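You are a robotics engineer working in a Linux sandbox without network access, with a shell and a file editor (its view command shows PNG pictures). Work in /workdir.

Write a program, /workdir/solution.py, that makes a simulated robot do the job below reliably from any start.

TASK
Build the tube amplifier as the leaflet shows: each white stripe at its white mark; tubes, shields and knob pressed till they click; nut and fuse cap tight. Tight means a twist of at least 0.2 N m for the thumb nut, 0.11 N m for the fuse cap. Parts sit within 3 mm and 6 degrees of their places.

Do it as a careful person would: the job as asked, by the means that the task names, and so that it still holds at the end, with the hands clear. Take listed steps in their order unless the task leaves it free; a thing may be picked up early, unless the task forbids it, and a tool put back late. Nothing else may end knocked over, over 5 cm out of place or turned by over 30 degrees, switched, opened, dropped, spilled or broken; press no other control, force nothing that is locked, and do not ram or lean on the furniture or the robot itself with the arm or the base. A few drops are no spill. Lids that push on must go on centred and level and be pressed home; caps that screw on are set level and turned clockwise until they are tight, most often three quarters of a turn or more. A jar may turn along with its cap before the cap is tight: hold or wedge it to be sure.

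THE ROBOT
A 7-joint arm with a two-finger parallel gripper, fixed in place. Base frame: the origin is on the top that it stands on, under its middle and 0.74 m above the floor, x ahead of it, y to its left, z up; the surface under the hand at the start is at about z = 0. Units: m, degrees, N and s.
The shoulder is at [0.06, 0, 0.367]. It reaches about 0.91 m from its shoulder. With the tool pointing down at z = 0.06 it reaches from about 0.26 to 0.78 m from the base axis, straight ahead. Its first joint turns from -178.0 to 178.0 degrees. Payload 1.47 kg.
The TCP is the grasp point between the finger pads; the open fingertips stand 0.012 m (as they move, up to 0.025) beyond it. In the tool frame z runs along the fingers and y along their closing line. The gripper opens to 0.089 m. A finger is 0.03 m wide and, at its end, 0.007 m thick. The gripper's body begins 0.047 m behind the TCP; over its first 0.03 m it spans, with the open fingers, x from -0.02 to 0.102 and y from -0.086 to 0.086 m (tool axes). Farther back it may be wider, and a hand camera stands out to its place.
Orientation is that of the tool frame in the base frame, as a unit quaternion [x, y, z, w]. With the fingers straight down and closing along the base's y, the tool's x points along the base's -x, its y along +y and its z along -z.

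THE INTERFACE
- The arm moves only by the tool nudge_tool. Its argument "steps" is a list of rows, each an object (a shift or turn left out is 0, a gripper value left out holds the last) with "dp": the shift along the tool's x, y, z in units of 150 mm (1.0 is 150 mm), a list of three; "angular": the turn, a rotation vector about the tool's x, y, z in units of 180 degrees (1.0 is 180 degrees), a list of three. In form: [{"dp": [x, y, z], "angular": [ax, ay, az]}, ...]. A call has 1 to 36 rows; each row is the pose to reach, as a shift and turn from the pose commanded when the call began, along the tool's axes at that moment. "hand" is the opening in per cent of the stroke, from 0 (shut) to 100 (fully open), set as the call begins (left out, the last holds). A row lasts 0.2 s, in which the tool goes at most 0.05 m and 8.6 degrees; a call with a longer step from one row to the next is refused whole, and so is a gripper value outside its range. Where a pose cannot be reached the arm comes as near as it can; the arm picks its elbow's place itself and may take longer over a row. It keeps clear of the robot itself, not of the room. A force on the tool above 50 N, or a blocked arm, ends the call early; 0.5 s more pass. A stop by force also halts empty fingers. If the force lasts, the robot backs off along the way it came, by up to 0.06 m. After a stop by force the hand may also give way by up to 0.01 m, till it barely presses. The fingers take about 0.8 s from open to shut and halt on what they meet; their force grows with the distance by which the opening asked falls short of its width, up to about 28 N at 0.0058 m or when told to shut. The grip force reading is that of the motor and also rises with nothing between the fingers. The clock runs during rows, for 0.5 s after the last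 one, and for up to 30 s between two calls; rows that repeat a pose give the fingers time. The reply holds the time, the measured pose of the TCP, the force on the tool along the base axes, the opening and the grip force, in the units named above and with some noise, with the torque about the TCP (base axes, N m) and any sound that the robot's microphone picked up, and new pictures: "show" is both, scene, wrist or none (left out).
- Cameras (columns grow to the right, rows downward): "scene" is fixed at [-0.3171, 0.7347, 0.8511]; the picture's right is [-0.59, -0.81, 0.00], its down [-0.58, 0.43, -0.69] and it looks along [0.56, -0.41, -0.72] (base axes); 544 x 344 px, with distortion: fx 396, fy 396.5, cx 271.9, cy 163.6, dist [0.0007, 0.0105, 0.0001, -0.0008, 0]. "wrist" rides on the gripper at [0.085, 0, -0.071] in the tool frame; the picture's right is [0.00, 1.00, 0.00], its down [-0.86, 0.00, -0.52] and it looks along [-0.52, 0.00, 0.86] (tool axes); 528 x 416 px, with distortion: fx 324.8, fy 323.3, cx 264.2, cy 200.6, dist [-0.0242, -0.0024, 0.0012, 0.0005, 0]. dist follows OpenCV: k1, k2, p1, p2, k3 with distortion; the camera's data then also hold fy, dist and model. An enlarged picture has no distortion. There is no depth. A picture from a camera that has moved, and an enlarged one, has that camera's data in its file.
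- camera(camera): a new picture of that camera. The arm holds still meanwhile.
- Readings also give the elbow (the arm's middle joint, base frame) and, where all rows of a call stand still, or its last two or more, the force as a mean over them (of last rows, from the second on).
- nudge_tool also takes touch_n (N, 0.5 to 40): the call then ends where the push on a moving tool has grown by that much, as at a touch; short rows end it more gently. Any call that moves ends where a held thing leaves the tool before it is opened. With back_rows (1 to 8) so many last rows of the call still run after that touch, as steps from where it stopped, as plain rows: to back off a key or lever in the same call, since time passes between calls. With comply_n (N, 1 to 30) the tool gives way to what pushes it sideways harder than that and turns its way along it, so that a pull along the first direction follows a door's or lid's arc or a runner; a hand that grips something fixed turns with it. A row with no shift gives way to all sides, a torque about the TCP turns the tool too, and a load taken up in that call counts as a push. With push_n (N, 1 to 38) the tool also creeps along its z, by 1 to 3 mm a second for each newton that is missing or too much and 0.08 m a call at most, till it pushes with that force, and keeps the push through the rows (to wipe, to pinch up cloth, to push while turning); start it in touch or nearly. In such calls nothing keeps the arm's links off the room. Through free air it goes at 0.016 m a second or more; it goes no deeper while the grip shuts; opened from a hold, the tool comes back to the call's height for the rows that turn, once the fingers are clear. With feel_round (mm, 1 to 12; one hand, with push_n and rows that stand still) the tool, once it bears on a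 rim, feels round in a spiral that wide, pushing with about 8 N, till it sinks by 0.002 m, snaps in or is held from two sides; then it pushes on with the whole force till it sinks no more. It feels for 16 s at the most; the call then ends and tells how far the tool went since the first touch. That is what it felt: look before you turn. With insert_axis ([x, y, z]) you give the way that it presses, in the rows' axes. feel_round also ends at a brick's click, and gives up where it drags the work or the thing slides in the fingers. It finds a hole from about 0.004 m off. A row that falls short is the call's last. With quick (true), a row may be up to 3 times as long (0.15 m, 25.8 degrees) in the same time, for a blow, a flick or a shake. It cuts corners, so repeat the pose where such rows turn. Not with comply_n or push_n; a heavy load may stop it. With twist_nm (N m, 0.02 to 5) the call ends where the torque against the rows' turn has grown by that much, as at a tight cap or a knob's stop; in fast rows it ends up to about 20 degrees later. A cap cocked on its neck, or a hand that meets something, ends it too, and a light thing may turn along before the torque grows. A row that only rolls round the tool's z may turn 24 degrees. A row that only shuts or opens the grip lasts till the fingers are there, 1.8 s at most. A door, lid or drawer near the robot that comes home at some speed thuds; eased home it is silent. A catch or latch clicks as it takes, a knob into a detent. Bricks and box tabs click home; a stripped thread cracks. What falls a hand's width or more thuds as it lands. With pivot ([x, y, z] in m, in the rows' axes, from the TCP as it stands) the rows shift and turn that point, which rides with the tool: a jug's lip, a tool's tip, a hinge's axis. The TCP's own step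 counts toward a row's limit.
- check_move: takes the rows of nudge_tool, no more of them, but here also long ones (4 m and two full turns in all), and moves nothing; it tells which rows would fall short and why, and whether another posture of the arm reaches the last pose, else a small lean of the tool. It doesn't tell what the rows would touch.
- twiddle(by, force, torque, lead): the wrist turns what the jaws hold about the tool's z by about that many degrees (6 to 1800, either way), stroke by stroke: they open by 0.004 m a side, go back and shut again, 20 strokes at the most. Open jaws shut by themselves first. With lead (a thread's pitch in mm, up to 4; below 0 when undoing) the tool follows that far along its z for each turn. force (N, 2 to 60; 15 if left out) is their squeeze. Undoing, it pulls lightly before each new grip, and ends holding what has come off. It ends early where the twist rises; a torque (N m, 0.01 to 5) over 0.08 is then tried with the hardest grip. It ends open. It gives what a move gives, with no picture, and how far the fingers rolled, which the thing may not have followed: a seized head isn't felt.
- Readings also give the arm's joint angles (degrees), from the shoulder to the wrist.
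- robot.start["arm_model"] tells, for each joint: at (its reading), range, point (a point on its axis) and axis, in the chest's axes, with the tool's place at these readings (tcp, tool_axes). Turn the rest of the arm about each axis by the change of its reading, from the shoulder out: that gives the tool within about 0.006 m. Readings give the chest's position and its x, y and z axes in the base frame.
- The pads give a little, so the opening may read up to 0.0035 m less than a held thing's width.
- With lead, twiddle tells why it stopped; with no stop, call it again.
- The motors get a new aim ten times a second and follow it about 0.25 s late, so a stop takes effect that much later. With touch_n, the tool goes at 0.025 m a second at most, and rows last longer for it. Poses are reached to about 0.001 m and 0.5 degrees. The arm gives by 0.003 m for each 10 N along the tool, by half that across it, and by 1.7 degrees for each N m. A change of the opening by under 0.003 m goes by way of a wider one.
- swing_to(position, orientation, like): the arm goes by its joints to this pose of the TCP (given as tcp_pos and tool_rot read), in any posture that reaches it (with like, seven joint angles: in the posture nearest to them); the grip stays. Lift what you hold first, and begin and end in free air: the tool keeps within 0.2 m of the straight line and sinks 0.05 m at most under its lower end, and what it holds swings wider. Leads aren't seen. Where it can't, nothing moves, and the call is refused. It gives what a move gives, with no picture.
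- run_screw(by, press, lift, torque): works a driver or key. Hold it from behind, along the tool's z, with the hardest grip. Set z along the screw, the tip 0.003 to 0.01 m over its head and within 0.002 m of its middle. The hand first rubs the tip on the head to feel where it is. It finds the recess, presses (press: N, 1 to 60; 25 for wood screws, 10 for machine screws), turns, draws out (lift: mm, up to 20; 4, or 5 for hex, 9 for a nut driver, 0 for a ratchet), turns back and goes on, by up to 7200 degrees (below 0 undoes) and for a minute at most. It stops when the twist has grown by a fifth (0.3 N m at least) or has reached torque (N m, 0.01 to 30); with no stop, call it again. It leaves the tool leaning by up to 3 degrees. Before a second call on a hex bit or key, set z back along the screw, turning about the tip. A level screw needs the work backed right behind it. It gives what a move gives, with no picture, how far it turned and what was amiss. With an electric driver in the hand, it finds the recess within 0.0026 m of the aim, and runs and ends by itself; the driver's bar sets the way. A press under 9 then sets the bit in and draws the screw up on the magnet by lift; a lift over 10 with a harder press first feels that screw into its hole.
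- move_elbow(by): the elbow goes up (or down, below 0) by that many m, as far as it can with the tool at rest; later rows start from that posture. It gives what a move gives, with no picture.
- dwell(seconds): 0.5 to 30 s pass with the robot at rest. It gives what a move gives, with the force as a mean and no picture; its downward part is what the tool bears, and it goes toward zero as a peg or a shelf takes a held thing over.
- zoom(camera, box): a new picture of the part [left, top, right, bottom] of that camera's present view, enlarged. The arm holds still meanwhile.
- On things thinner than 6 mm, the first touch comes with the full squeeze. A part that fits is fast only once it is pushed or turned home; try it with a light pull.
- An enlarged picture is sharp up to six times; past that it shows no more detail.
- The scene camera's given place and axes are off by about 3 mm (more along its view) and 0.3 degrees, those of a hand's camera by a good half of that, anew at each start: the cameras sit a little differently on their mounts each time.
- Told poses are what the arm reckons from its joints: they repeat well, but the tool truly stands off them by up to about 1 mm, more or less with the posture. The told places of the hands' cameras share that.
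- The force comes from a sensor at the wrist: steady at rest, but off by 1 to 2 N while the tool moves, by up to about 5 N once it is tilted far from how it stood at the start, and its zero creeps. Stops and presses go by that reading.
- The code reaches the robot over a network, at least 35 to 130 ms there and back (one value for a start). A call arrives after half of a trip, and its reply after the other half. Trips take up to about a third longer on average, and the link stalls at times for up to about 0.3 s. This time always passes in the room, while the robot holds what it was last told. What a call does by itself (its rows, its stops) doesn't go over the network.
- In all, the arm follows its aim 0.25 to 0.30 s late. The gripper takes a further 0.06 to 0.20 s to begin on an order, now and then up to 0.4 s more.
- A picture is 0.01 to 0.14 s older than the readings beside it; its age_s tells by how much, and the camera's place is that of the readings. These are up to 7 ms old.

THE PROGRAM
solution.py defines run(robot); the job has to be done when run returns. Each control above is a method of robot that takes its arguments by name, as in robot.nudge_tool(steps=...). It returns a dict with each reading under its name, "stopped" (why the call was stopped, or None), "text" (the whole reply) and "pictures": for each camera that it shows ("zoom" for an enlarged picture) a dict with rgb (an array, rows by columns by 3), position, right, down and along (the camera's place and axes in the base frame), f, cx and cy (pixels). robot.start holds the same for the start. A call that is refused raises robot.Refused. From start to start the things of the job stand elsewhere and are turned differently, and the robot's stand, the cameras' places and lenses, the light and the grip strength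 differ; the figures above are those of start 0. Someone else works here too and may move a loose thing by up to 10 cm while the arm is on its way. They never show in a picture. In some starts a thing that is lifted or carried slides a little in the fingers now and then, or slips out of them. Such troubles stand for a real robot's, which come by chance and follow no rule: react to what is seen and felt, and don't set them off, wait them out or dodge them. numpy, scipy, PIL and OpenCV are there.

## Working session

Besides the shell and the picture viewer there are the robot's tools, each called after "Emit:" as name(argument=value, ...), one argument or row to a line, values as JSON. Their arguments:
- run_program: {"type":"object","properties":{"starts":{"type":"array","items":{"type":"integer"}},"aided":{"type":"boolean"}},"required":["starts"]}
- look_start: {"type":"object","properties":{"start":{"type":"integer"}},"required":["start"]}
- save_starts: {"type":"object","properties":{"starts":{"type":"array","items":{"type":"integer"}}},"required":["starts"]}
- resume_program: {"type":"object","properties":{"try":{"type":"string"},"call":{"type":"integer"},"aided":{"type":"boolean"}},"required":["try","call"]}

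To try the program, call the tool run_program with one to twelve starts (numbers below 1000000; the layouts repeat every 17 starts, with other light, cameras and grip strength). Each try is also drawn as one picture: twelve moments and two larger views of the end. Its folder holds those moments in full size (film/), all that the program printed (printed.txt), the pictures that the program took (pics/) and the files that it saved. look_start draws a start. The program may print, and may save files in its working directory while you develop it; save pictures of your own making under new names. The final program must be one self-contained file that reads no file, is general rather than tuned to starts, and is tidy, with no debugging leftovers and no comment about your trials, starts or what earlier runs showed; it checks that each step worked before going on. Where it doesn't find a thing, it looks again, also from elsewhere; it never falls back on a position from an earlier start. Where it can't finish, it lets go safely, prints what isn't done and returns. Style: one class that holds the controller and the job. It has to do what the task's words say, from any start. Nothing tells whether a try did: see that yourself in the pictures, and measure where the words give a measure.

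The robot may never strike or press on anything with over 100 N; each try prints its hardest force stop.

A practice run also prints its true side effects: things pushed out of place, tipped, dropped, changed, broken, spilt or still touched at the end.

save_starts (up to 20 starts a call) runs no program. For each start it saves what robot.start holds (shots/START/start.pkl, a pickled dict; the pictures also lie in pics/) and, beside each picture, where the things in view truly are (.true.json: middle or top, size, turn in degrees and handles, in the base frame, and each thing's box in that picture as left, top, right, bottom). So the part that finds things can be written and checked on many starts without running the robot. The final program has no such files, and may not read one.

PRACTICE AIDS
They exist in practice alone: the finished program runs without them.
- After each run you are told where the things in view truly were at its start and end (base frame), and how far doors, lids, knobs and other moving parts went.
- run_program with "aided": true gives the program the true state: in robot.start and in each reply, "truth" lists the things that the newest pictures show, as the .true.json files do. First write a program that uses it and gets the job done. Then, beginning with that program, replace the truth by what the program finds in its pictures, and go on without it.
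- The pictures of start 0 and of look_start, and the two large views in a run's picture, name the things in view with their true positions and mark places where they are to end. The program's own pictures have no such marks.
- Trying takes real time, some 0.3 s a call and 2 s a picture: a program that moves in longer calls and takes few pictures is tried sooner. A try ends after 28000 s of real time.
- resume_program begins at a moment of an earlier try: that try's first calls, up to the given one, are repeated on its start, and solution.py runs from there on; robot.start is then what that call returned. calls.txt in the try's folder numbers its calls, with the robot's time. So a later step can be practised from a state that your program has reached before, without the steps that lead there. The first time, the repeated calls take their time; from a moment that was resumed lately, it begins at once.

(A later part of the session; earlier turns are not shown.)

```bash
cd /workdir; sed -n 520,960p src/c_builder.py
```

```text
        spec = PARTS[part.kind]
        for plan in itertools.islice(self.plans(part, targets, mounting, sequels), 25):
            if plan.cost > limit:
                break
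            take, place = part.frame @ plan.grasp, plan.target @ plan.turn @ plan.grasp
            over = take @ shift(z=-HOVER), moved(place, plan.rise * UP)
            if (not self.is_banned(take) and not self.is_banned(place)
                    and self.route(self.tool, over[0], hand_spheres(span(spec) + PLAY))
                    and self.route(moved(take, HOVER * UP), over[1],
                                   laden_spheres(spec, inverse(plan.grasp)), part)
                    and self.has_posture(take) and self.has_posture(place)):
                return plan
        return None

    def free_spots(self, part, count):
        """Roomy places on the table, where the hand can also lean to either side."""
        ticks, solids = np.arange(-.4, .41, .04), self.surroundings(part)
        spots = apply(self.table, [[x, .8 * y, 0] for x in ticks for y in ticks])
        room = np.min([distance(spots + height * UP, solid) for solid in solids
                       if solid.margin > .002 for height in (.003, .08)], 0)
        tools = (shift(*(spots + .04 * UP).T) @ turn('z', heading(spots - SHOULDER) + 90))[:, None]
        tools = tools @ turn('z', [0, 0, 180, 180]) @ turn('y', [140, 220] * 2)
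        leaning = risk(tools, hand_spheres(LOOKING), solids).reshape(-1, 2, 2).min(1).clip(max=20)
        radius = length((spots - SHOULDER)[:, :2])
        worth = np.minimum(room, .11) - np.maximum(np.abs(radius - .42) - .1, 0) / 2
        worth = np.where(worth > .045, worth - .004 * leaning.sum(1) + 1, worth)
        chosen = []
        while len(chosen) < count and (worth.max() > .5 or not chosen):
            chosen.append(spots[worth.argmax()])
            worth[length(spots - chosen[-1]) < .09] = -1
        return chosen

    # ------------------------------------------------------------ taking and putting down

    def take(self, part, plan):
        """Pick the part up. Returns False, with an empty hand, where it has moved meanwhile."""
        spec = PARTS[part.kind]
        width = span(spec, plan.grasp)
        self.travel(part.frame @ plan.grasp @ shift(z=-HOVER), width + PLAY)
        if not self.check_place(part):
            return False
        take = part.frame @ plan.grasp
        overlap = spec.height - spec.tips if is_upright(part.frame) else max(width, spec.height / 2)
        if not self.grasp(take, width, overlap, part.kind == 'fuse' and not is_upright(part.frame)):
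            self.doubt(part)
            raise RuntimeError('the fingers did not close on it')
        self.held, self.plan, self.grip = part, plan, inverse(self.tool) @ part.frame
        self.grip[1, 3] -= apply(self.grip, [inverse(self.grip)[:3, 3] * UP])[0, 1]
        self.lift(part)
        return True

    def lift(self, part):
        """Raise the held part: a little up, aside where something is overhead, and on up."""
        paths, costs, up = [], [], way_out(self.tool)
        for first, aside, angle in itertools.product((.02, .003), (0, .015, .025, .035),
                                                     range(0, 360, 30)):
            step = aside * turn('z', angle)[:3, 0]
            paths.append([first * up, *(step + np.linspace(first, HOVER, 6)[:, None] * up)])
            costs.append(600 * aside + 10 * (first < .02))
        paths = moved(self.tool, np.array(paths))
        solids = [solid for solid in self.surroundings(part)
                  if distance((self.tool @ self.grip)[None, :3, 3] + .003 * UP, solid)[0] > 0]
        path = paths[np.argmin(risk(paths, self.spheres(), solids, 12).clip(max=50).sum(1) + costs)]
        self.follow([self.tool, *path[:3]], .008)
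        self.move(path[-1])

    def grasp(self, tool, width, overlap, flat=False):
        """Come down round a thing and shut the fingers. Returns whether they hold it.

        A flat thing is taken with the fingertips just over what it lies on.
        """
        self.require_reach(tool)
        self.move(tool @ shift(z=-overlap - .015))
        if self.move(tool, .005, touch_n=5) and apart(self.tool, tool) > .003:
            raise RuntimeError('the fingers met something')
        if flat:
            self.move(moved(self.tool, -.004 * UP), .001, touch_n=3)
            self.move(moved(self.tool, .0006 * UP))
        self.fingers(0)
        if max(width - .0055, .002) < self.reply['opening'] < width + .003:
            return True
        self.fingers(width + PLAY)
        self.move(tool @ shift(z=-HOVER), .02)
        return False

    def let_go(self):
        """Open the fingers and draw them up and away."""
        self.fingers(self.reply['opening'] + PLAY)
        self.move(moved(self.tool, .07 * way_out(self.tool)), .02)

    def standing_places(self, part):
        """Where the part can be stood: a tall tube topples unless it stands in the holder."""
        if part.kind != 'tall tube':
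            return [shift(*spot) for spot in self.free_spots(part, 5)]
        others = [solid_of(thing) for thing in self.loose if thing.kind in PARTS and thing is not part]
        return [shift(*hole) for hole in self.holes(part.kind)
                if all(distance(hole[None] + .02 * UP, solid)[0] > .02 for solid in others)]

    def lying_places(self, part):
        """Where the part can be laid, and what it then costs to stand it up."""
        solids, rest = self.surroundings(part), resting_frames(part.kind, 'lying')[0]
        rest = moved(rest, middle(changed(part, frame=rest)) * [-1, -1, 0])
        frames = [shift(*spot) @ turn('z', heading(spot - SHOULDER) + angle) @ rest
                  for spot in self.free_spots(part, 4) for angle in (-110, -70, 70, 110, 180)]
        sequels = []
        for frame in frames:
            _, grasps, costs = grasp_options(PARTS[part.kind], frame)
            costs[(grasps[..., 2, 2] > -.5) | (np.abs((frame @ grasps)[..., 2, 1]) > .1)] = np.inf
            costs[costs > costs.min() + 1] = np.inf
            sequels.append(station_risk(frame @ grasps, PARTS[part.kind], solids, costs=costs).min())
        return moved(np.array(frames), (.007 if part.fallen else 0) * UP), np.array(sequels) - min(*sequels, 9)

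    def put_down(self, target, floor):
        """Set the held part down at this frame, on a flat place or in a hole of its rack."""
        part = self.held
        rack = next((RACKS[thing.kind] for thing in self.loose if thing.kind in RACKS
                     and distance(target[None, :3, 3] + .002 * UP, solid_of(thing))[0] < 0), None)
        self.travel(moved(target, HOVER * UP) @ inverse(self.grip))
        self.check_grip()
        if rack:
            self.insert(target, rack.height - rack.floor, .005)
        else:
            rest = target @ inverse(self.grip)
            self.require_reach(rest)
            self.move(moved(rest, .016 * UP))
            self.move(moved(rest, .005 * UP))
            self.move(moved(self.tool, -.017 * UP), .0015, touch_n=2.5)
        part.frame = moved(self.tool @ self.grip, -self.height_over(target) * UP)
        part.floor = floor
        self.let_go()

    def put_back(self):
        """Set the held part down as it was taken: on its old place, or else on a free spot."""
        part = self.held
        under = np.r_[middle(part)[:2], part.floor]
        for spot in [under, *self.free_spots(part, 3)]:
            try:
                return self.put_down(moved(part.frame, spot - under), spot[2])
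            except RuntimeError:
                if not self.held:
                    raise
                self.rise()
        raise RuntimeError('it cannot be put down')

    def set_aside(self, part, limit=np.inf):
        """Stand the part on a free spot, or else lay it there in a handier way."""
        stood = self.standing_places(part)
        plan = stood and self.choose(part, stood, limit)
        if not plan and not is_upright(part.frame):
            laid, sequels = self.lying_places(part)
            plan = self.choose(part, laid, limit, sequels=sequels)
        if plan and self.take(part, plan):
            self.put_down(plan.target @ plan.turn, plan.target[2, 3] * is_upright(plan.target))
        return bool(plan)

    def make_room(self, part):
        """Set aside the neighbour that is most in the way. Returns whether there was one."""
        def cost_without(thing):
            return self.taking_costs(part, self.surroundings(part, thing))[2].min()

        near = [thing for thing in self.loose if thing is not part and thing.kind in PARTS
                and length(middle(thing) - middle(part)) < .13]
        worst = min(near, key=cost_without, default=None)
        if worst is None or not cost_without(worst) + 3 < cost_without(None):
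            return False
        return not self.inspect(worst) or self.set_aside(worst)

    def draw_clear(self, part):
        """Press on the part with shut fingers and draw it away from what it rests against.

        Returns whether that could be done.
        """
        spec, solids, stroke = PARTS[part.kind], self.surroundings(part), .028
        under = np.r_[middle(part)[:2], part.floor - .003]
        ways, outline = turn('z', np.arange(0, 360, 15.)), apply(part.frame, hull(spec))
        steps = np.array([0, .25, 1])[:, None, None] * stroke * ways[:, :3, 0]
        room, support = np.full((3, len(ways)), .04), False
        for solid in solids:
            if distance(under[None], solid)[0] < 0:
                support |= distance(under + 1.5 * steps[2], solid) < 0
            else:
                room = np.minimum(room, distance(outline + steps[:, :, None], solid).min(-1))
        gain = np.where(support & (room[1] > room[0] - .001), room[2] - room[0], 0)
        rolls = abs(part.frame[2, 2]) < .7 and not hasattr(spec, 'depth')
        yaws, aheads = map(np.ravel, np.meshgrid(*(((0, 180), (-.005, 0)) if rolls else
                                                   ((0, 90, 180, 270), (0, .005, .01)))))
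        tools = (shift(*under[:2], outline[:, 2].max() + fingertip(0)) @ ways[:, None] @ shift(aheads)
                 @ turn('z', yaws) @ turn('x', 180))
        ends = moved(tools, steps[2][:, None])
        costs = risk(np.array([tools, ends, moved(tools, .04 * UP)]), hand_spheres(0), solids).max(0)
        costs += 300 * aheads + np.where(gain > .008, -600 * gain, np.inf)[:, None]
        best = np.unravel_index(costs.argmin(), costs.shape)
        if not np.isfinite(costs[best]):
            return False
        self.travel(moved(tools[best], HOVER * UP), 0)
        self.require_reach(tools[best])
        self.move(moved(tools[best], .008 * UP))
        self.move(moved(tools[best], -.008 * UP), .002, touch_n=3)
        self.move(moved(self.tool, steps[2, best[0]]), .003, push_n=5)
        self.move(moved(self.tool, HOVER * UP), .02)
        part.frame, part.fallen = moved(part.frame, steps[2, best[0]] / 2), True
        return True

    # ------------------------------------------------------------ mounting

    def height_over(self, target):
        """How far the held part's foot is above the target."""
        return (self.tool @ self.grip)[2, 3] - target[2, 3]

    def insert(self, target, mouth, slack, clicks=False):
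        """Lower the held part to within `slack` of the target, feeling for the opening at `mouth`."""
        home = target @ inverse(self.grip)
        self.require_reach(home)
        self.move(moved(home, (mouth + .016) * UP))
        self.move(moved(home, (mouth + .007) * UP))
        self.clicked = False
        self.follow([self.tool, moved(home, (mouth + .002) * UP), moved(home, -.002 * UP)],
                    .002 if mouth < .03 else .004, touch_n=4)
        for push in (8, 12, 16, None):
            if self.height_over(target) < slack and (self.clicked or not clicks):
                return
            if push:
                self.read(self.robot.nudge_tool(steps=[{}] * 3, push_n=push, feel_round=3,
                                                insert_axis=(-UP @ self.tool[:3, :3]).tolist()))
        raise RuntimeError('it does not go in')

    def free_turn(self, part, axis, depth, sense):
        """How far the hand can go round the axis from where it is, down to `depth` lower."""
        yaws = sense * np.arange(0, 361, 5.)
        tools = axis @ turn('z', yaws) @ inverse(axis) @ self.tool
        costs = risk(np.array([tools, moved(tools, -depth * UP)]),
                     hand_spheres(PARTS[part.kind].width + .008), self.surroundings(part)).max(0)
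        last = np.argmax(np.r_[costs[1:] > max(5, costs[0] + 1), True])
        while last > 2 and not self.can_follow(moved(tools[:last + 1], -depth * UP)):
            last -= 2
        return yaws[last]

    def roll(self, pivot, degrees, **options):
        """Turn the hand about the upright line through a point that rides with the tool."""
        angles = np.linspace(0, degrees, int(abs(degrees) / 8.4) + 2)[1:]
        steps = [{'angular': (UP @ self.tool[:3, :3] * angle / 180).tolist()} for angle in angles]
        self.read(self.robot.nudge_tool(steps=steps, pivot=pivot.tolist(), **options))
        return self.reply['stopped']

    def resists_a_pull(self):
        before = self.reply['contact_force'][2]
        self.move(moved(self.tool, .002 * UP))
        pull = before - self.reply['contact_force'][2]
        self.move(moved(self.tool, -.001 * UP))
        return pull > 3

    def is_tight(self, pivot, torque):
        """Whether the held nut or cap resists a little more turning with this torque."""
        for _ in range(3):
            self.roll(pivot, -1.5)
            lever = apply(self.tool, [pivot])[0] - self.tool[:3, 3]
            twist = abs(self.reply['moment'][2] - np.cross(lever, self.reply['contact_force'])[2])
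            if twist > 1.1 * torque + .02:
                return True
        return False

    def screw(self, part, target):
        """Turn the held nut or cap clockwise, stroke by stroke. Returns whether it got tight."""
        spec = PARTS[part.kind]
        axis, depth = shift(*(self.tool @ self.grip)[:2, 3]), max(self.height_over(target), .001)
        hand = inverse(axis) @ self.tool
        pivot = apply(inverse(hand), [hand[2, 3] * UP])[0]
        ahead, behind = (self.free_turn(part, axis, depth, sense) for sense in (-1, 1))
        start, turned, share = 0., 0., np.linspace(0, 1, 60)
        while turned < 360 * (depth / spec.pitch + 3):
            stroke = min(start - ahead, 290)
            stopped = self.roll(pivot, -stroke, comply_n=2, twist_nm=1.2 * spec.tight + .03)
            now = heading((self.tool @ inverse(hand))[:3, 0])
            stroke = (start - now + 10) % 360 - 10
            if stopped and self.is_tight(pivot, spec.tight):
                return True
            if not turned and not self.resists_a_pull():
                raise RuntimeError('it does not catch the thread')
            turned += stroke
            centre = apply(self.tool, [pivot])[0]
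            axis = moved(axis, .3 * (centre - axis[:3, 3]) * [1, 1, 0])
            self.fingers(spec.width + .008)
            angles = start - stroke + share * (behind - start + stroke)
            lower = shift(z=-min(turned / 360 * spec.pitch, depth))
            self.follow([self.tool, *(axis @ lower @ turn('z', angles[1:]) @ hand)],
                        angle=20, quick=True)
            start = behind
            self.fingers(0)
            if abs(self.reply['opening'] - spec.width) > .004:
                self.let_go()
                raise RuntimeError('it has come off its thread')
        return False

    def fetch(self, kind, mount):
        """Get a part into the hand, in a grip with which it can be mounted.

        Returns False where there is no such part to be found.
        """
        part = None
        for limit in (15, 15, 15, 22, 22, 22, 40, 40, np.inf, np.inf, np.inf):
            part = part or self.locate(kind)
            if not part:
                return False
            if is_upright(part.frame):
                plan = self.choose(part, [mount_frame(self.chassis, PARTS[kind], mount)], limit, True)
                if plan and self.take(part, plan):
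                    return True
                shifted = plan or self.make_room(part) or self.set_aside(part, limit)
            else:
                shifted = self.set_aside(part, limit) or self.make_room(part)
            if shifted or limit > 15 and part.fallen and self.draw_clear(part):
                part = None
        if part and part.fallen:
            self.doubt(part)
        raise RuntimeError('there is no way to take it')

    def mount(self, mount):
        """Bring the held part to its mount and press or screw it home. Returns whether it holds."""
        part, spec, plan = self.held, PARTS[self.held.kind], self.plan
        target = mount_frame(self.chassis, spec, mount) @ plan.turn
        self.travel(moved(target, plan.rise * UP) @ inverse(self.grip))
        self.check_grip()
        if self.check_chassis([self.picture()]) > .006:
            raise RuntimeError('the chassis has moved')
        target = mount_frame(self.chassis, spec, mount) @ plan.turn
        self.insert(target, spec.mouth - spec.home, getattr(spec, 'slack', .0025),
                    hasattr(spec, 'clicks'))
        screwed = hasattr(spec, 'tight')
        firm = not screwed or self.screw(part, target)
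        self.let_go()
        self.forget(part)
        self.fitted.append(changed(part, frame=target, floor=spec.home, fallen=False, mount=mount))
        seated = self.is_seated(self.fitted[-1])
        if not seated and not screwed:
            self.loose.append(self.fitted.pop())
            raise RuntimeError('it is not seen to sit in its place')
        return firm and seated

    # ------------------------------------------------------------ the job

    def draw_chassis_out(self):
        """Where the stand leaves the hand no room, draw the chassis a little away from it."""
        def swung(angle):
            return self.chassis @ shift(-.125) @ turn('z', angle) @ shift(.125)

        def in_the_way(angle):
            before, after = (chassis_solids(frame)[0] for frame in (self.chassis, swung(angle)))
            gaps = [[distance(middle(thing)[None], body)[0] for body in (before, after)]
                    for thing in self.loose]
            return [thing for thing, (first, last) in zip(self.loose, gaps)
                    if last < min(first - .003, .045 if thing.kind != 'holder' else .07)]

        angles = np.arange(0, 12, 2.2)
        costs = [mounting_cost(swung(angle)) + .5 * angle + 5 * (angle > 0)
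                 + 3 * len(in_the_way(angle)) for angle in angles]
        angle = angles[np.argmin(costs)]
        if angle == 0:
            return
        for thing in in_the_way(angle):
            if thing.kind in PARTS and self.inspect(thing):
                self.set_aside(thing)
        frames = np.array([swung(share * angle) for share in (0, .5, 1)]) @ shift(*STUD)
        _, grasps, costs = grasp_options(TRANSFORMER, frames[0])
        solids = [solid for solid in self.surroundings() if not hasattr(solid, 'transformer')]
        costs = sum(station_risk(frame @ grasps, TRANSFORMER, solids, HOVER, costs)
                    for frame in frames)
        if not np.isfinite(costs.min()):
            return
        tools = frames @ grasps[np.unravel_index(costs.argmin(), costs.shape)]
        width = span(TRANSFORMER, inverse(tools[0]) @ frames[0])
        self.travel(moved(tools[0], HOVER * UP), width + PLAY)
        if not self.grasp(tools[0], width, .04):
            raise RuntimeError('the fingers did not close on the transformer')
        self.follow([tools[0], *moved(tools, .003 * UP)], .003)
        self.move(moved(self.tool, (tools[-1] - self.tool)[2, 3] * UP))
        self.let_go()
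        self.chassis = swung(angle)
        self.check_chassis(self.chassis_views())

    def recover(self, keep):
        """After trouble: rise, put back what is held unless it is to be kept, and look round."""
        centre = self.tool[:3, 3]
        self.rise()
        if self.held and not (keep and self.plan.mounting):
            self.put_back()
        if self.surveyed and not self.held:
            self.check_chassis(self.chassis_views()[1::2])
            self.search(centre)

    def persist(self, name, step, *arguments):
        """Run a step, and run it again after each trouble. Returns whether it is done."""
        for attempt in range(6):
            try:
                if attempt:
                    self.recover(keep=attempt % 2 == 1)
                return step(*arguments)
            except self.troubles as trouble:
                print(f'{name}: {trouble}')
        return False

    def prepare(self):
        """Learn where everything is and make room for the hand."""
        if not self.surveyed:
            self.survey()
            self.surveyed = True
        if self.missing():
            self.search(self.chassis[:3, 3])
        self.draw_chassis_out()

    def fit(self, kind, mount):
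        """Do one step of the leaflet. Returns whether it is done."""
        return bool(self.held or self.fetch(kind, mount)) and self.mount(mount)

    def withdraw(self):
        """Put down what is still held, and draw the hand clear."""
        with contextlib.suppress(*self.troubles):
            if self.held:
                self.rise()
                self.put_back()
        with contextlib.suppress(*self.troubles):
            if self.held:
                self.move(moved(self.tool, -self.tool[2, 3] * UP), .004, touch_n=3)
                self.let_go()
        self.rise()

    def build(self):
        steps = [(kind, mount) for kind, spec in PARTS.items() for mount in spec.mounts]
        self.persist('survey', self.prepare)
        while self.surveyed and steps and self.persist(steps[0][0], self.fit, *steps[0]):
            steps.pop(0)
        self.withdraw()
        print('Not done: ' + ', '.join(kind for kind, _ in steps) if steps else 'All done.')


def run(robot):
    AmplifierBuilder(robot).build()
```

```bash
cd /workdir; cat src/a_geometry.py
```

```text
"""Build the tube amplifier: cover, thumb nut, fuse, fuse cap, knob, tubes and shields.

Things are found by fitting their edges to the pictures. Grasps and routes are chosen with a
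sphere model of the arm. Poses are 4 x 4 frames; lengths are in metres, angles in degrees.
A part's frame lies at its foot, with z along its axis and x toward its white stripe.
"""
import contextlib
import itertools
from types import SimpleNamespace as Record

import cv2
import numpy as np
from scipy.spatial.transform import Rotation

SHOULDER = np.array([.06, 0, .367])
UP = np.array([0, 0, 1.])
STROKE = .089
PLAY = .012
LOOKING = .07
HOVER = .09
TABLE = (.98, .82)
STUD = (.0824, .0358)

# width: between the pads; tips: fingertip height over the foot; mounts: places on the deck;
# mouth and home: height of the foot where it first meets its mount, and when seated;
# repeat: the turn after which the part fits again (0: any).
PARTS = {
    'cover': Record(width=.056, depth=.070, height=.058, tips=.030, repeat=180,
                    mounts=[STUD], mouth=.104, home=.050),
    'thumb nut': Record(width=.027, height=.014, tips=.003, repeat=0, tight=.2, pitch=.001, slack=.0085,
                        mounts=[STUD], mouth=.119, home=.108),
    'fuse': Record(width=.006, height=.032, tips=.020, repeat=0,
                   mounts=[(.0468, -.0465)], mouth=.068, home=.052),
    'fuse cap': Record(width=.026, height=.025, tips=.009, repeat=0, tight=.11, pitch=.002, slack=.009,
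                       mounts=[(.0468, -.0465)], mouth=.0696, home=.0625),
    'knob': Record(width=.031, height=.018, tips=.004, repeat=360, mark=90, clicks=True,
                   mounts=[(.1053, -.0465)], mouth=.064, home=.053),
    'tall tube': Record(width=.035, height=.101, tips=.056, repeat=360, mark=-90, clicks=True,
                        mounts=[(-.0155, .0423), (-.088, .0423)], mouth=.063, home=.0515),
    'short tube': Record(width=.031, height=.073, tips=.038, repeat=360, mark=-90, clicks=True,
                         mounts=[(-.0155, -.0363), (-.088, -.0363)], mouth=.063, home=.0515),
    'shield': Record(width=.039, height=.078, tips=.048, repeat=0, clicks=True,
                     mounts=[(-.0155, -.0363), (-.088, -.0363)], mouth=.1245, home=.050),
}
# holes: where the parts of these kinds stand; floor: the height of their feet there.
RACKS = {
    'holder': Record(width=.124, depth=.124, height=.018, kinds=('tall tube', 'short tube'),
                     holes=[(x, y) for x in (-.035, .035) for y in (-.035, .035)], floor=.005),
    'block': Record(width=.044, depth=.044, height=.014, kinds=('fuse',), holes=[(0, 0)], floor=0),
}
THINGS = {**RACKS, **PARTS}
TRANSFORMER = Record(width=.047, depth=.061, height=.104, tips=.08)


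# ---------------------------------------------------------------- frames

def turn(axis, degrees):
    """A turn about 'x', 'y' or 'z'. An array of angles gives a stack of frames."""
    angle = np.radians(degrees)
    frame = np.zeros(np.shape(angle) + (4, 4)) + np.eye(4)
    i, j = {'x': (1, 2), 'y': (2, 0), 'z': (0, 1)}[axis]
    frame[..., i, i] = frame[..., j, j] = np.cos(angle)
    frame[..., j, i], frame[..., i, j] = np.sin(angle), -np.sin(angle)
    return frame


def shift(x=0, y=0, z=0):
    offset = np.stack(np.broadcast_arrays(x, y, z), -1)
    frame = np.zeros(offset.shape[:-1] + (4, 4)) + np.eye(4)
    frame[..., :3, 3] = offset
    return frame


def spin(vector):
    """The frame of a rotation vector in radians."""
    frame = np.zeros(np.shape(vector)[:-1] + (4, 4)) + np.eye(4)
    frame[..., :3, :3] = Rotation.from_rotvec(vector).as_matrix()
    return frame


def rotation_vector(frame):
    return Rotation.from_matrix(frame[..., :3, :3]).as_rotvec()


def moved(frame, offset):
    """The frame shifted along the base axes."""
    return shift(*np.moveaxis(np.asarray(offset), -1, 0)) @ frame


def inverse(frame):
    return np.linalg.inv(frame)


def apply(frame, points):
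    return np.asarray(points) @ np.swapaxes(frame[..., :3, :3], -1, -2) + frame[..., None, :3, 3]


def length(vectors):
    return np.linalg.norm(vectors, axis=-1)


def unit(vectors):
    return vectors / (length(vectors)[..., None] + 1e-12)


def dot(a, b):
    return (a * b).sum(-1)


def heading(vectors):
    return np.degrees(np.arctan2(vectors[..., 1], vectors[..., 0]))


def wrap(degrees):
    return (degrees + 180) % 360 - 180


def is_upright(frame):
    return frame[2, 2] > .7


def middle(thing):
    return apply(thing.frame, [THINGS[thing.kind].height / 2 * UP])[0]


def apart(first, second):
    """How far the points of a hand-sized thing lie apart between two frames."""
    probes = [[0, 0, 0], [0, 0, .06], [.04, 0, 0]]
    return length(apply(first, probes) - apply(second, probes)).max()


def line(start, goal, count=30):
    """Frames from start to goal along a straight line, turning evenly."""
    share = np.linspace(0, 1, count)[:, None]
    frames = start @ spin(share * rotation_vector(inverse(start) @ goal))
    frames[:, :3, 3] = start[:3, 3] + share * (goal - start)[:3, 3]
    return frames


# ---------------------------------------------------------------- solids and the arm's model

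def prism(frame, size_x, size_y, low, high, corner=0., margin=.012):
    """An upright solid in `frame`; `margin` is the room that the arm likes to leave round it."""
    return Record(into=inverse(frame @ shift(z=(low + high) / 2)), corner=corner, margin=margin,
                  half=np.array([size_x / 2 - corner, size_y / 2 - corner, (high - low) / 2]))


def cylinder(frame, width, low, high, margin=.012):
    return prism(frame, width, width, low, high, width / 2, margin)


def distance(points, solid):
    """Signed distance of points from a solid."""
    x, y, z = np.moveaxis(np.abs(apply(solid.into, points)) - solid.half, -1, 0)
    flat = np.hypot(np.maximum(x, 0), np.maximum(y, 0)) + np.minimum(np.maximum(x, y), 0)
    flat -= solid.corner
    return np.hypot(np.maximum(flat, 0), np.maximum(z, 0)) + np.minimum(np.maximum(flat, z), 0)


def solid_for(spec, frame):
    if hasattr(spec, 'depth'):
        return prism(frame, spec.width, spec.depth, 0, spec.height,
                     margin=.004 if hasattr(spec, 'holes') else .012)
    return cylinder(frame, spec.width, 0, spec.height)


def solid_of(thing):
    return solid_for(THINGS[thing.kind], thing.frame)


def chassis_solids(chassis):
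    stud = chassis @ shift(*STUD)
    core = [prism(stud, .048, .063, 0, .104, margin=.002), cylinder(stud, .006, 0, .119, .002)]
    for solid in core:
        solid.transformer = True
    return [prism(chassis, .294, .164, 0, .051, margin=.003)] + core


def mount_solids(chassis):
    """The sockets and the fuse holder."""
    return [cylinder(chassis @ shift(*mount), width, 0, height, .002)
            for kind, width, height in (('tall tube', .034, .063), ('short tube', .034, .063),
                                        ('fuse', .017, .0686)) for mount in PARTS[kind].mounts]


def mount_frame(chassis, spec, mount):
    return chassis @ shift(*mount, spec.home) @ turn('z', getattr(spec, 'mark', 0))


def percent(opening):
    return float(np.clip(100 * opening / STROKE, 0, 100))


def fingertip(opening):
    """How far the fingertips stand beyond the TCP."""
    return np.sqrt(.055 ** 2 - (opening / 2 - .009) ** 2) - .0299


def hand_spheres(opening):
    """The hand as rows of x, y, z and radius in the tool frame."""
    tip, inner = fingertip(opening), opening / 2
    spheres = [(-.04, 0, -.095, .018), (-.04, 0, -.122, .018), (.091, 0, -.078, .022),
               (.091, 0, -.097, .022), (.05, 0, -.125, .014), (.07, 0, -.11, .014),
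               (0, 0, -.072, .025), (0, 0, -.17, .045), (0, 0, -.21, .045), (0, 0, -.25, .05)]
    for side in (-1, 1):
        for back, thick in ((0, .007), (.01, .008), (.02, .013), (.03, .015), (.04, .018),
                            (.05, .026), (.061, .034)):
            spheres += [(x, side * (inner + thick), tip - back, 0) for x in (-.015, 0, .015)]
        spheres += [(x, side * inner, tip - back, 0) for x in (-.015, .015) for back in (0, .02)]
        spheres += [(0, side * (inner + .031), z, .016) for z in (-.057, -.08)]
        spheres += [(0, side * .03, -.072, .025), (0, side * .016, -.105, .038),
                    (0, side * .016, -.135, .038)]
    return np.array(spheres)


def span(spec, grip=None):
    """A part's width between the pads in this grip, or else in the widest."""
    return spec.width if grip is not None and abs(grip[1, 1]) < .7 else getattr(spec, 'depth', spec.width)


def hull(spec):
    """Points on a part's outside, in its frame."""
    if hasattr(spec, 'depth'):
        rim = [(x * spec.width / 2, y * spec.depth / 2) for x in (-1, 0, 1) for y in (-1, 0, 1)]
    else:
        rim = spec.width / 2 * turn('z', np.arange(0, 360, 45))[:, :2, 0]
    return np.array([(x, y, z) for x, y in rim for z in np.linspace(0, spec.height, 4)])


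def laden_spheres(spec, grip):
    """The hand with a part in it; `grip` is the part's frame in the tool frame."""
    points = apply(grip, hull(spec))
    return np.vstack([hand_spheres(span(spec, grip)), np.c_[points, np.zeros(len(points))]])


def forward(joints):
    """The tool's frames for a stack of joint angles."""
    frame = shift(*SHOULDER)
    links = [(0, 0), (0, 0), (0, 0), (.0525, .293), (-.0775, .3425), (0, 0), (-.076, .247)]
    for (x, z), axis, angle in zip(links, 'zyzyzyz', joints.T):
        frame = frame @ shift(x, 0, z) @ turn(axis, angle)
    return frame @ turn('z', 180)


def joints_for(tool):
    """Joint angles that bring the tool to this frame with the elbow up."""
    bearing = heading(tool[:3, 3] - SHOULDER)
    joints = np.array([bearing, 0, 0, 130, 0, 50, wrap(bearing - heading(tool[:3, 0]))])
    trials = np.diag([1, 1, .3, 1, 1, 1, 1])
    for _ in range(16):
        tools = forward(np.vstack([joints, joints + trials]))
        errors = np.c_[(tool - tools)[:, :3, 3], .25 * rotation_vector(tool @ inverse(tools))]
        slopes = errors[0] - errors[1:]
        step = slopes @ np.linalg.solve(slopes.T @ slopes + 1e-7 * np.eye(6), errors[0]) @ trials
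        joints = joints + step / max(1, np.abs(step).max() / 25)
    return wrap(joints + [0, 0, 0, -90, 0, 0, 0]) + [0, 0, 0, 90, 0, 0, 0]


def arm_posture(tools):
    """The elbow-up posture for a stack of tool frames: its strain and the links' spheres."""
    axis = tools[:, :3, 2]
    flange = tools[:, :3, 3] - .247 * axis - SHOULDER
    upper, fore = np.hypot(.0525, .293), np.hypot(.0775, .3425)
    hinge = unit(np.cross(UP, flange))
    for _ in range(10):
        wrist = flange + .076 * unit(np.cross(hinge, axis))
        side, span = unit(np.cross(UP, wrist)), length(wrist)
        outward = np.cross(side, UP)
        fold = np.arccos(np.clip((span ** 2 - upper ** 2 - fore ** 2) / (2 * upper * fore), -1, 1))
        pitch = (np.arctan2(dot(wrist, outward), wrist[:, 2])
                 - np.arctan2(fore * np.sin(fold), upper + fore * np.cos(fold)))
        slope = (pitch + fold + np.arctan2(.0775, .3425))[:, None]
        forearm = np.sin(slope) * outward + np.cos(slope) * UP
        hinge = unit(hinge + unit(np.cross(forearm, axis) + .45 * side))
    elbow = upper * (np.sin(pitch)[:, None] * outward + np.cos(pitch)[:, None] * UP)
    bend = np.degrees(fold) + 22.9
    twist = np.degrees(np.arccos(np.clip(dot(hinge, side), -1, 1)))
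    roll = np.degrees(np.arccos(np.clip(-dot(hinge, tools[:, :3, 1]), -1, 1)))
    strain = (twist / 70) ** 2
    for value, easy, limit in ((bend, 162, 177), (-bend, -65, -40), (twist, 80, 115),
                               (roll, 145, 169), (-length(wrist[:, :2]), -.11, -.06)):
        share = np.maximum(value - easy, 0) / (limit - easy)
        strain = strain + np.where(share < 1, 3 * share ** 2, np.inf)
    links = [(wrist, .05), ((wrist + flange) / 2, .055), (elbow, .07), (elbow - .06 * side, .06)]
    links += [(wrist - back * forearm - aside * hinge, .045) for back, aside in
              ((0, .055), (.06, .06), (.12, .04), (.18, 0), (.25, 0), (.32, 0))]
    trunk = [(0 * side, .062), (.06 * side, .06), (.3 * elbow + .04 * side, .055),
             (.6 * elbow, .055)]

    def stack(spheres):
        return np.stack([c for c, _ in spheres], 1) + SHOULDER, np.array([r for _, r in spheres])

    return strain, stack(links), stack(trunk)


def pole_gap(links, radii):
    return (distance(links, POLE) - radii).min(-1)


def elbow_behind(tools):
    """How far the elbow stands behind the shoulder, where it can sweep into the pole."""
    links = arm_posture(tools)[1][0] - SHOULDER
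    return -dot(links[:, 2], unit(links[:, 0] * [1, 1, 0]))


def risk(tools, spheres, solids, most_strain=np.inf):
    """What it costs to hold the tool at each of these frames; infinite where it cannot be."""
    shape, tools = tools.shape[:-2], tools.reshape(-1, 4, 4)
    strain, (links, link_radii), (trunk, trunk_radii) = arm_posture(tools)
    hand = apply(tools, spheres[:, :3])
    big = (spheres[:, 3] > 0) | (spheres[:, 2] > .025)

    def penalty(gap, margin):
        return np.where(gap > .0015, 6 * np.maximum(1 - gap / margin, 0) ** 2, np.inf)

    gaps = length(hand[:, big, None] - trunk[:, None]) - spheres[big, 3, None] - trunk_radii
    cost = np.minimum(strain, most_strain) + penalty(gaps.min((1, 2)) - .005, .02)
    cost += penalty(pole_gap(links, link_radii) - .012, .03)
    for solid in solids:
        near = np.isfinite(cost) & (distance(tools[:, :3, 3], solid) < .35)
        gap = (distance(hand[near], solid) - spheres[:, 3]).min(1, initial=1)
        cost[near] += penalty(gap, solid.margin)
        if solid.into is not POLE.into:
            cost += penalty((distance(links, solid) - link_radii).min(1), .04)
    return cost.reshape(shape)


def way_out(tools):
    """The steepest way up that keeps a part between the open pads."""
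    closing = tools[..., :3, 1]
    return unit(UP - closing * closing[..., 2:])


def grasp_options(spec, frame, floor=0.):
    """Tool frames in the part's frame, by yaw and by style, and what each of them costs."""
    yaws = np.arange(0, 360, 90 if hasattr(spec, 'depth') else 10)
    clearance = .003 if is_upright(frame) or spec.height > .04 else .0016
    if is_upright(frame):
        tilts = np.array([0, 8, -8, 16, -16, 25, -25, 35, -35, 45, -45, 55, -55])
        angles = np.radians(np.abs(tilts))
        heights, bites = spec.tips + .012 * np.cos(angles) + .015 * np.sin(angles), .012
        costs = (tilts / 16) ** 2
    else:
        slants = np.array([45, 55, 65, 78, 90, 105, 125, 135])
        tilts, shares, bites = map(np.ravel, np.meshgrid(
            np.r_[slants, -slants], np.linspace(0, 1, 5), (.012, .007, .004)))
        heights = .32 * spec.height + shares * max(.36 * spec.height, .18 * spec.height + .012)
        costs = (np.minimum(np.abs(tilts), 90) / 70) ** 2 + 1 - shares + 250 * (.012 - bites)
    tip = fingertip(spec.width)
    grasps = (turn('z', yaws)[:, None] @ shift(z=heights) @ turn('x', 180) @ turn('y', tilts)
              @ shift(z=bites - tip))
    tools, hand = frame @ grasps, hand_spheres(spec.width + PLAY)
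    tips = np.vstack([hand, hand_spheres(spec.width)])
    lowest = apply(tools, tips[tips[:, 2] > .01, :3])[..., 2].min(-1)
    lift = np.maximum(floor + clearance - lowest, 0) / way_out(tools)[..., 2].clip(.5)
    grasps = inverse(frame) @ moved(tools, lift[..., None] * way_out(tools))
    axis = apply(inverse(grasps), np.linspace(.25, 1, 61)[:, None] * spec.height * UP)
    covered = .75 * spec.height * ((np.abs(axis[..., 0]) < .015) & (axis[..., 2] < tip)).mean(-1)
    body = hand[hand[:, 3] > 0]
    room = distance(apply(grasps, body[:, :3]), solid_for(spec, np.eye(4))) - body[:, 3]
    good = (room.min(-1) > .003) & (covered > .0018)
    good &= (tools[..., 2, 2] < -.55) & (np.abs(tools[..., 2, 1]) < .55)
    costs = costs + 12 * tools[..., 2, 1] ** 2 + 5 * np.maximum(1 - covered / .008, 0)
    return yaws, grasps, np.where(good, costs, np.inf)


def station_risk(tools, spec, solids, rise=None, costs=0.):
    """Adds the risk of setting a part down from `rise` at these tool frames, or else of taking it."""
    stops = [(0, 0, PLAY), (0, 0, 0)]
    if rise is None:
        stops += [(0, back, PLAY) for back in (.02, .05, HOVER)] + [(.02, 0, 0)]
    else:
        stops += [(up, 0, PLAY) for up in (.015, .035, .06, rise)]
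    worst = np.where(np.isfinite(costs), np.zeros(tools.shape[:-2]), np.inf)
    for up, back, play in stops:
        left = np.isfinite(worst)
        if left.any():
            there = moved(tools[left] @ shift(z=-back), up * way_out(tools[left]))
            cost = risk(there, hand_spheres(span(spec) + play), solids)
            # A part that cannot be lifted where it stands can still be drawn aside first.
            worst[left] = np.maximum(worst[left], cost.clip(max=12 if up and rise is None else None))
    return costs + worst


def stroke_cost(costs):
    """What screwing adds at each yaw: it needs a wide free run, most of it still ahead."""
    free = costs < costs.min(0) + 4
    ahead, behind = (np.cumprod([np.roll(free, sense * k, 0) for k in range(33)], 0).sum(0) * 10
                     for sense in (1, -1))
    return 300 / np.clip(ahead + behind - 20, 1, 320) + 60 / (ahead + 1)


def mounting_cost(chassis):
    """How awkward the whole job is with the chassis standing at this frame."""
    total, solids = 0, STAND + chassis_solids(chassis)
    for kind, spec in PARTS.items():
        for mount in spec.mounts:
            target = mount_frame(chassis, spec, mount)
            _, grasps, costs = grasp_options(spec, target)
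            costs = station_risk(target @ grasps, spec, solids, spec.mouth - spec.home + .06, costs)
            if hasattr(spec, 'tight'):
                costs += stroke_cost(costs)
            total += min(costs.min(), 40) ** 2 / 8
            solids = solids + [solid_of(Record(kind=kind, frame=target))] * (kind != 'fuse') * (
                kind != 'short tube')
    return total


POLE = cylinder(shift(-.095, .17), .075, .1, 2, margin=.03)
STAND = [POLE, prism(shift(.0025, .0485), .283, .361, .06, .104, margin=.015),
         cylinder(shift(.06), .14, 0, .115), cylinder(shift(.06), .11, .1, .33, margin=.02)]
UNDER_STAND = prism(shift(.0025, .0485), .24, .31, 0, .104)
```

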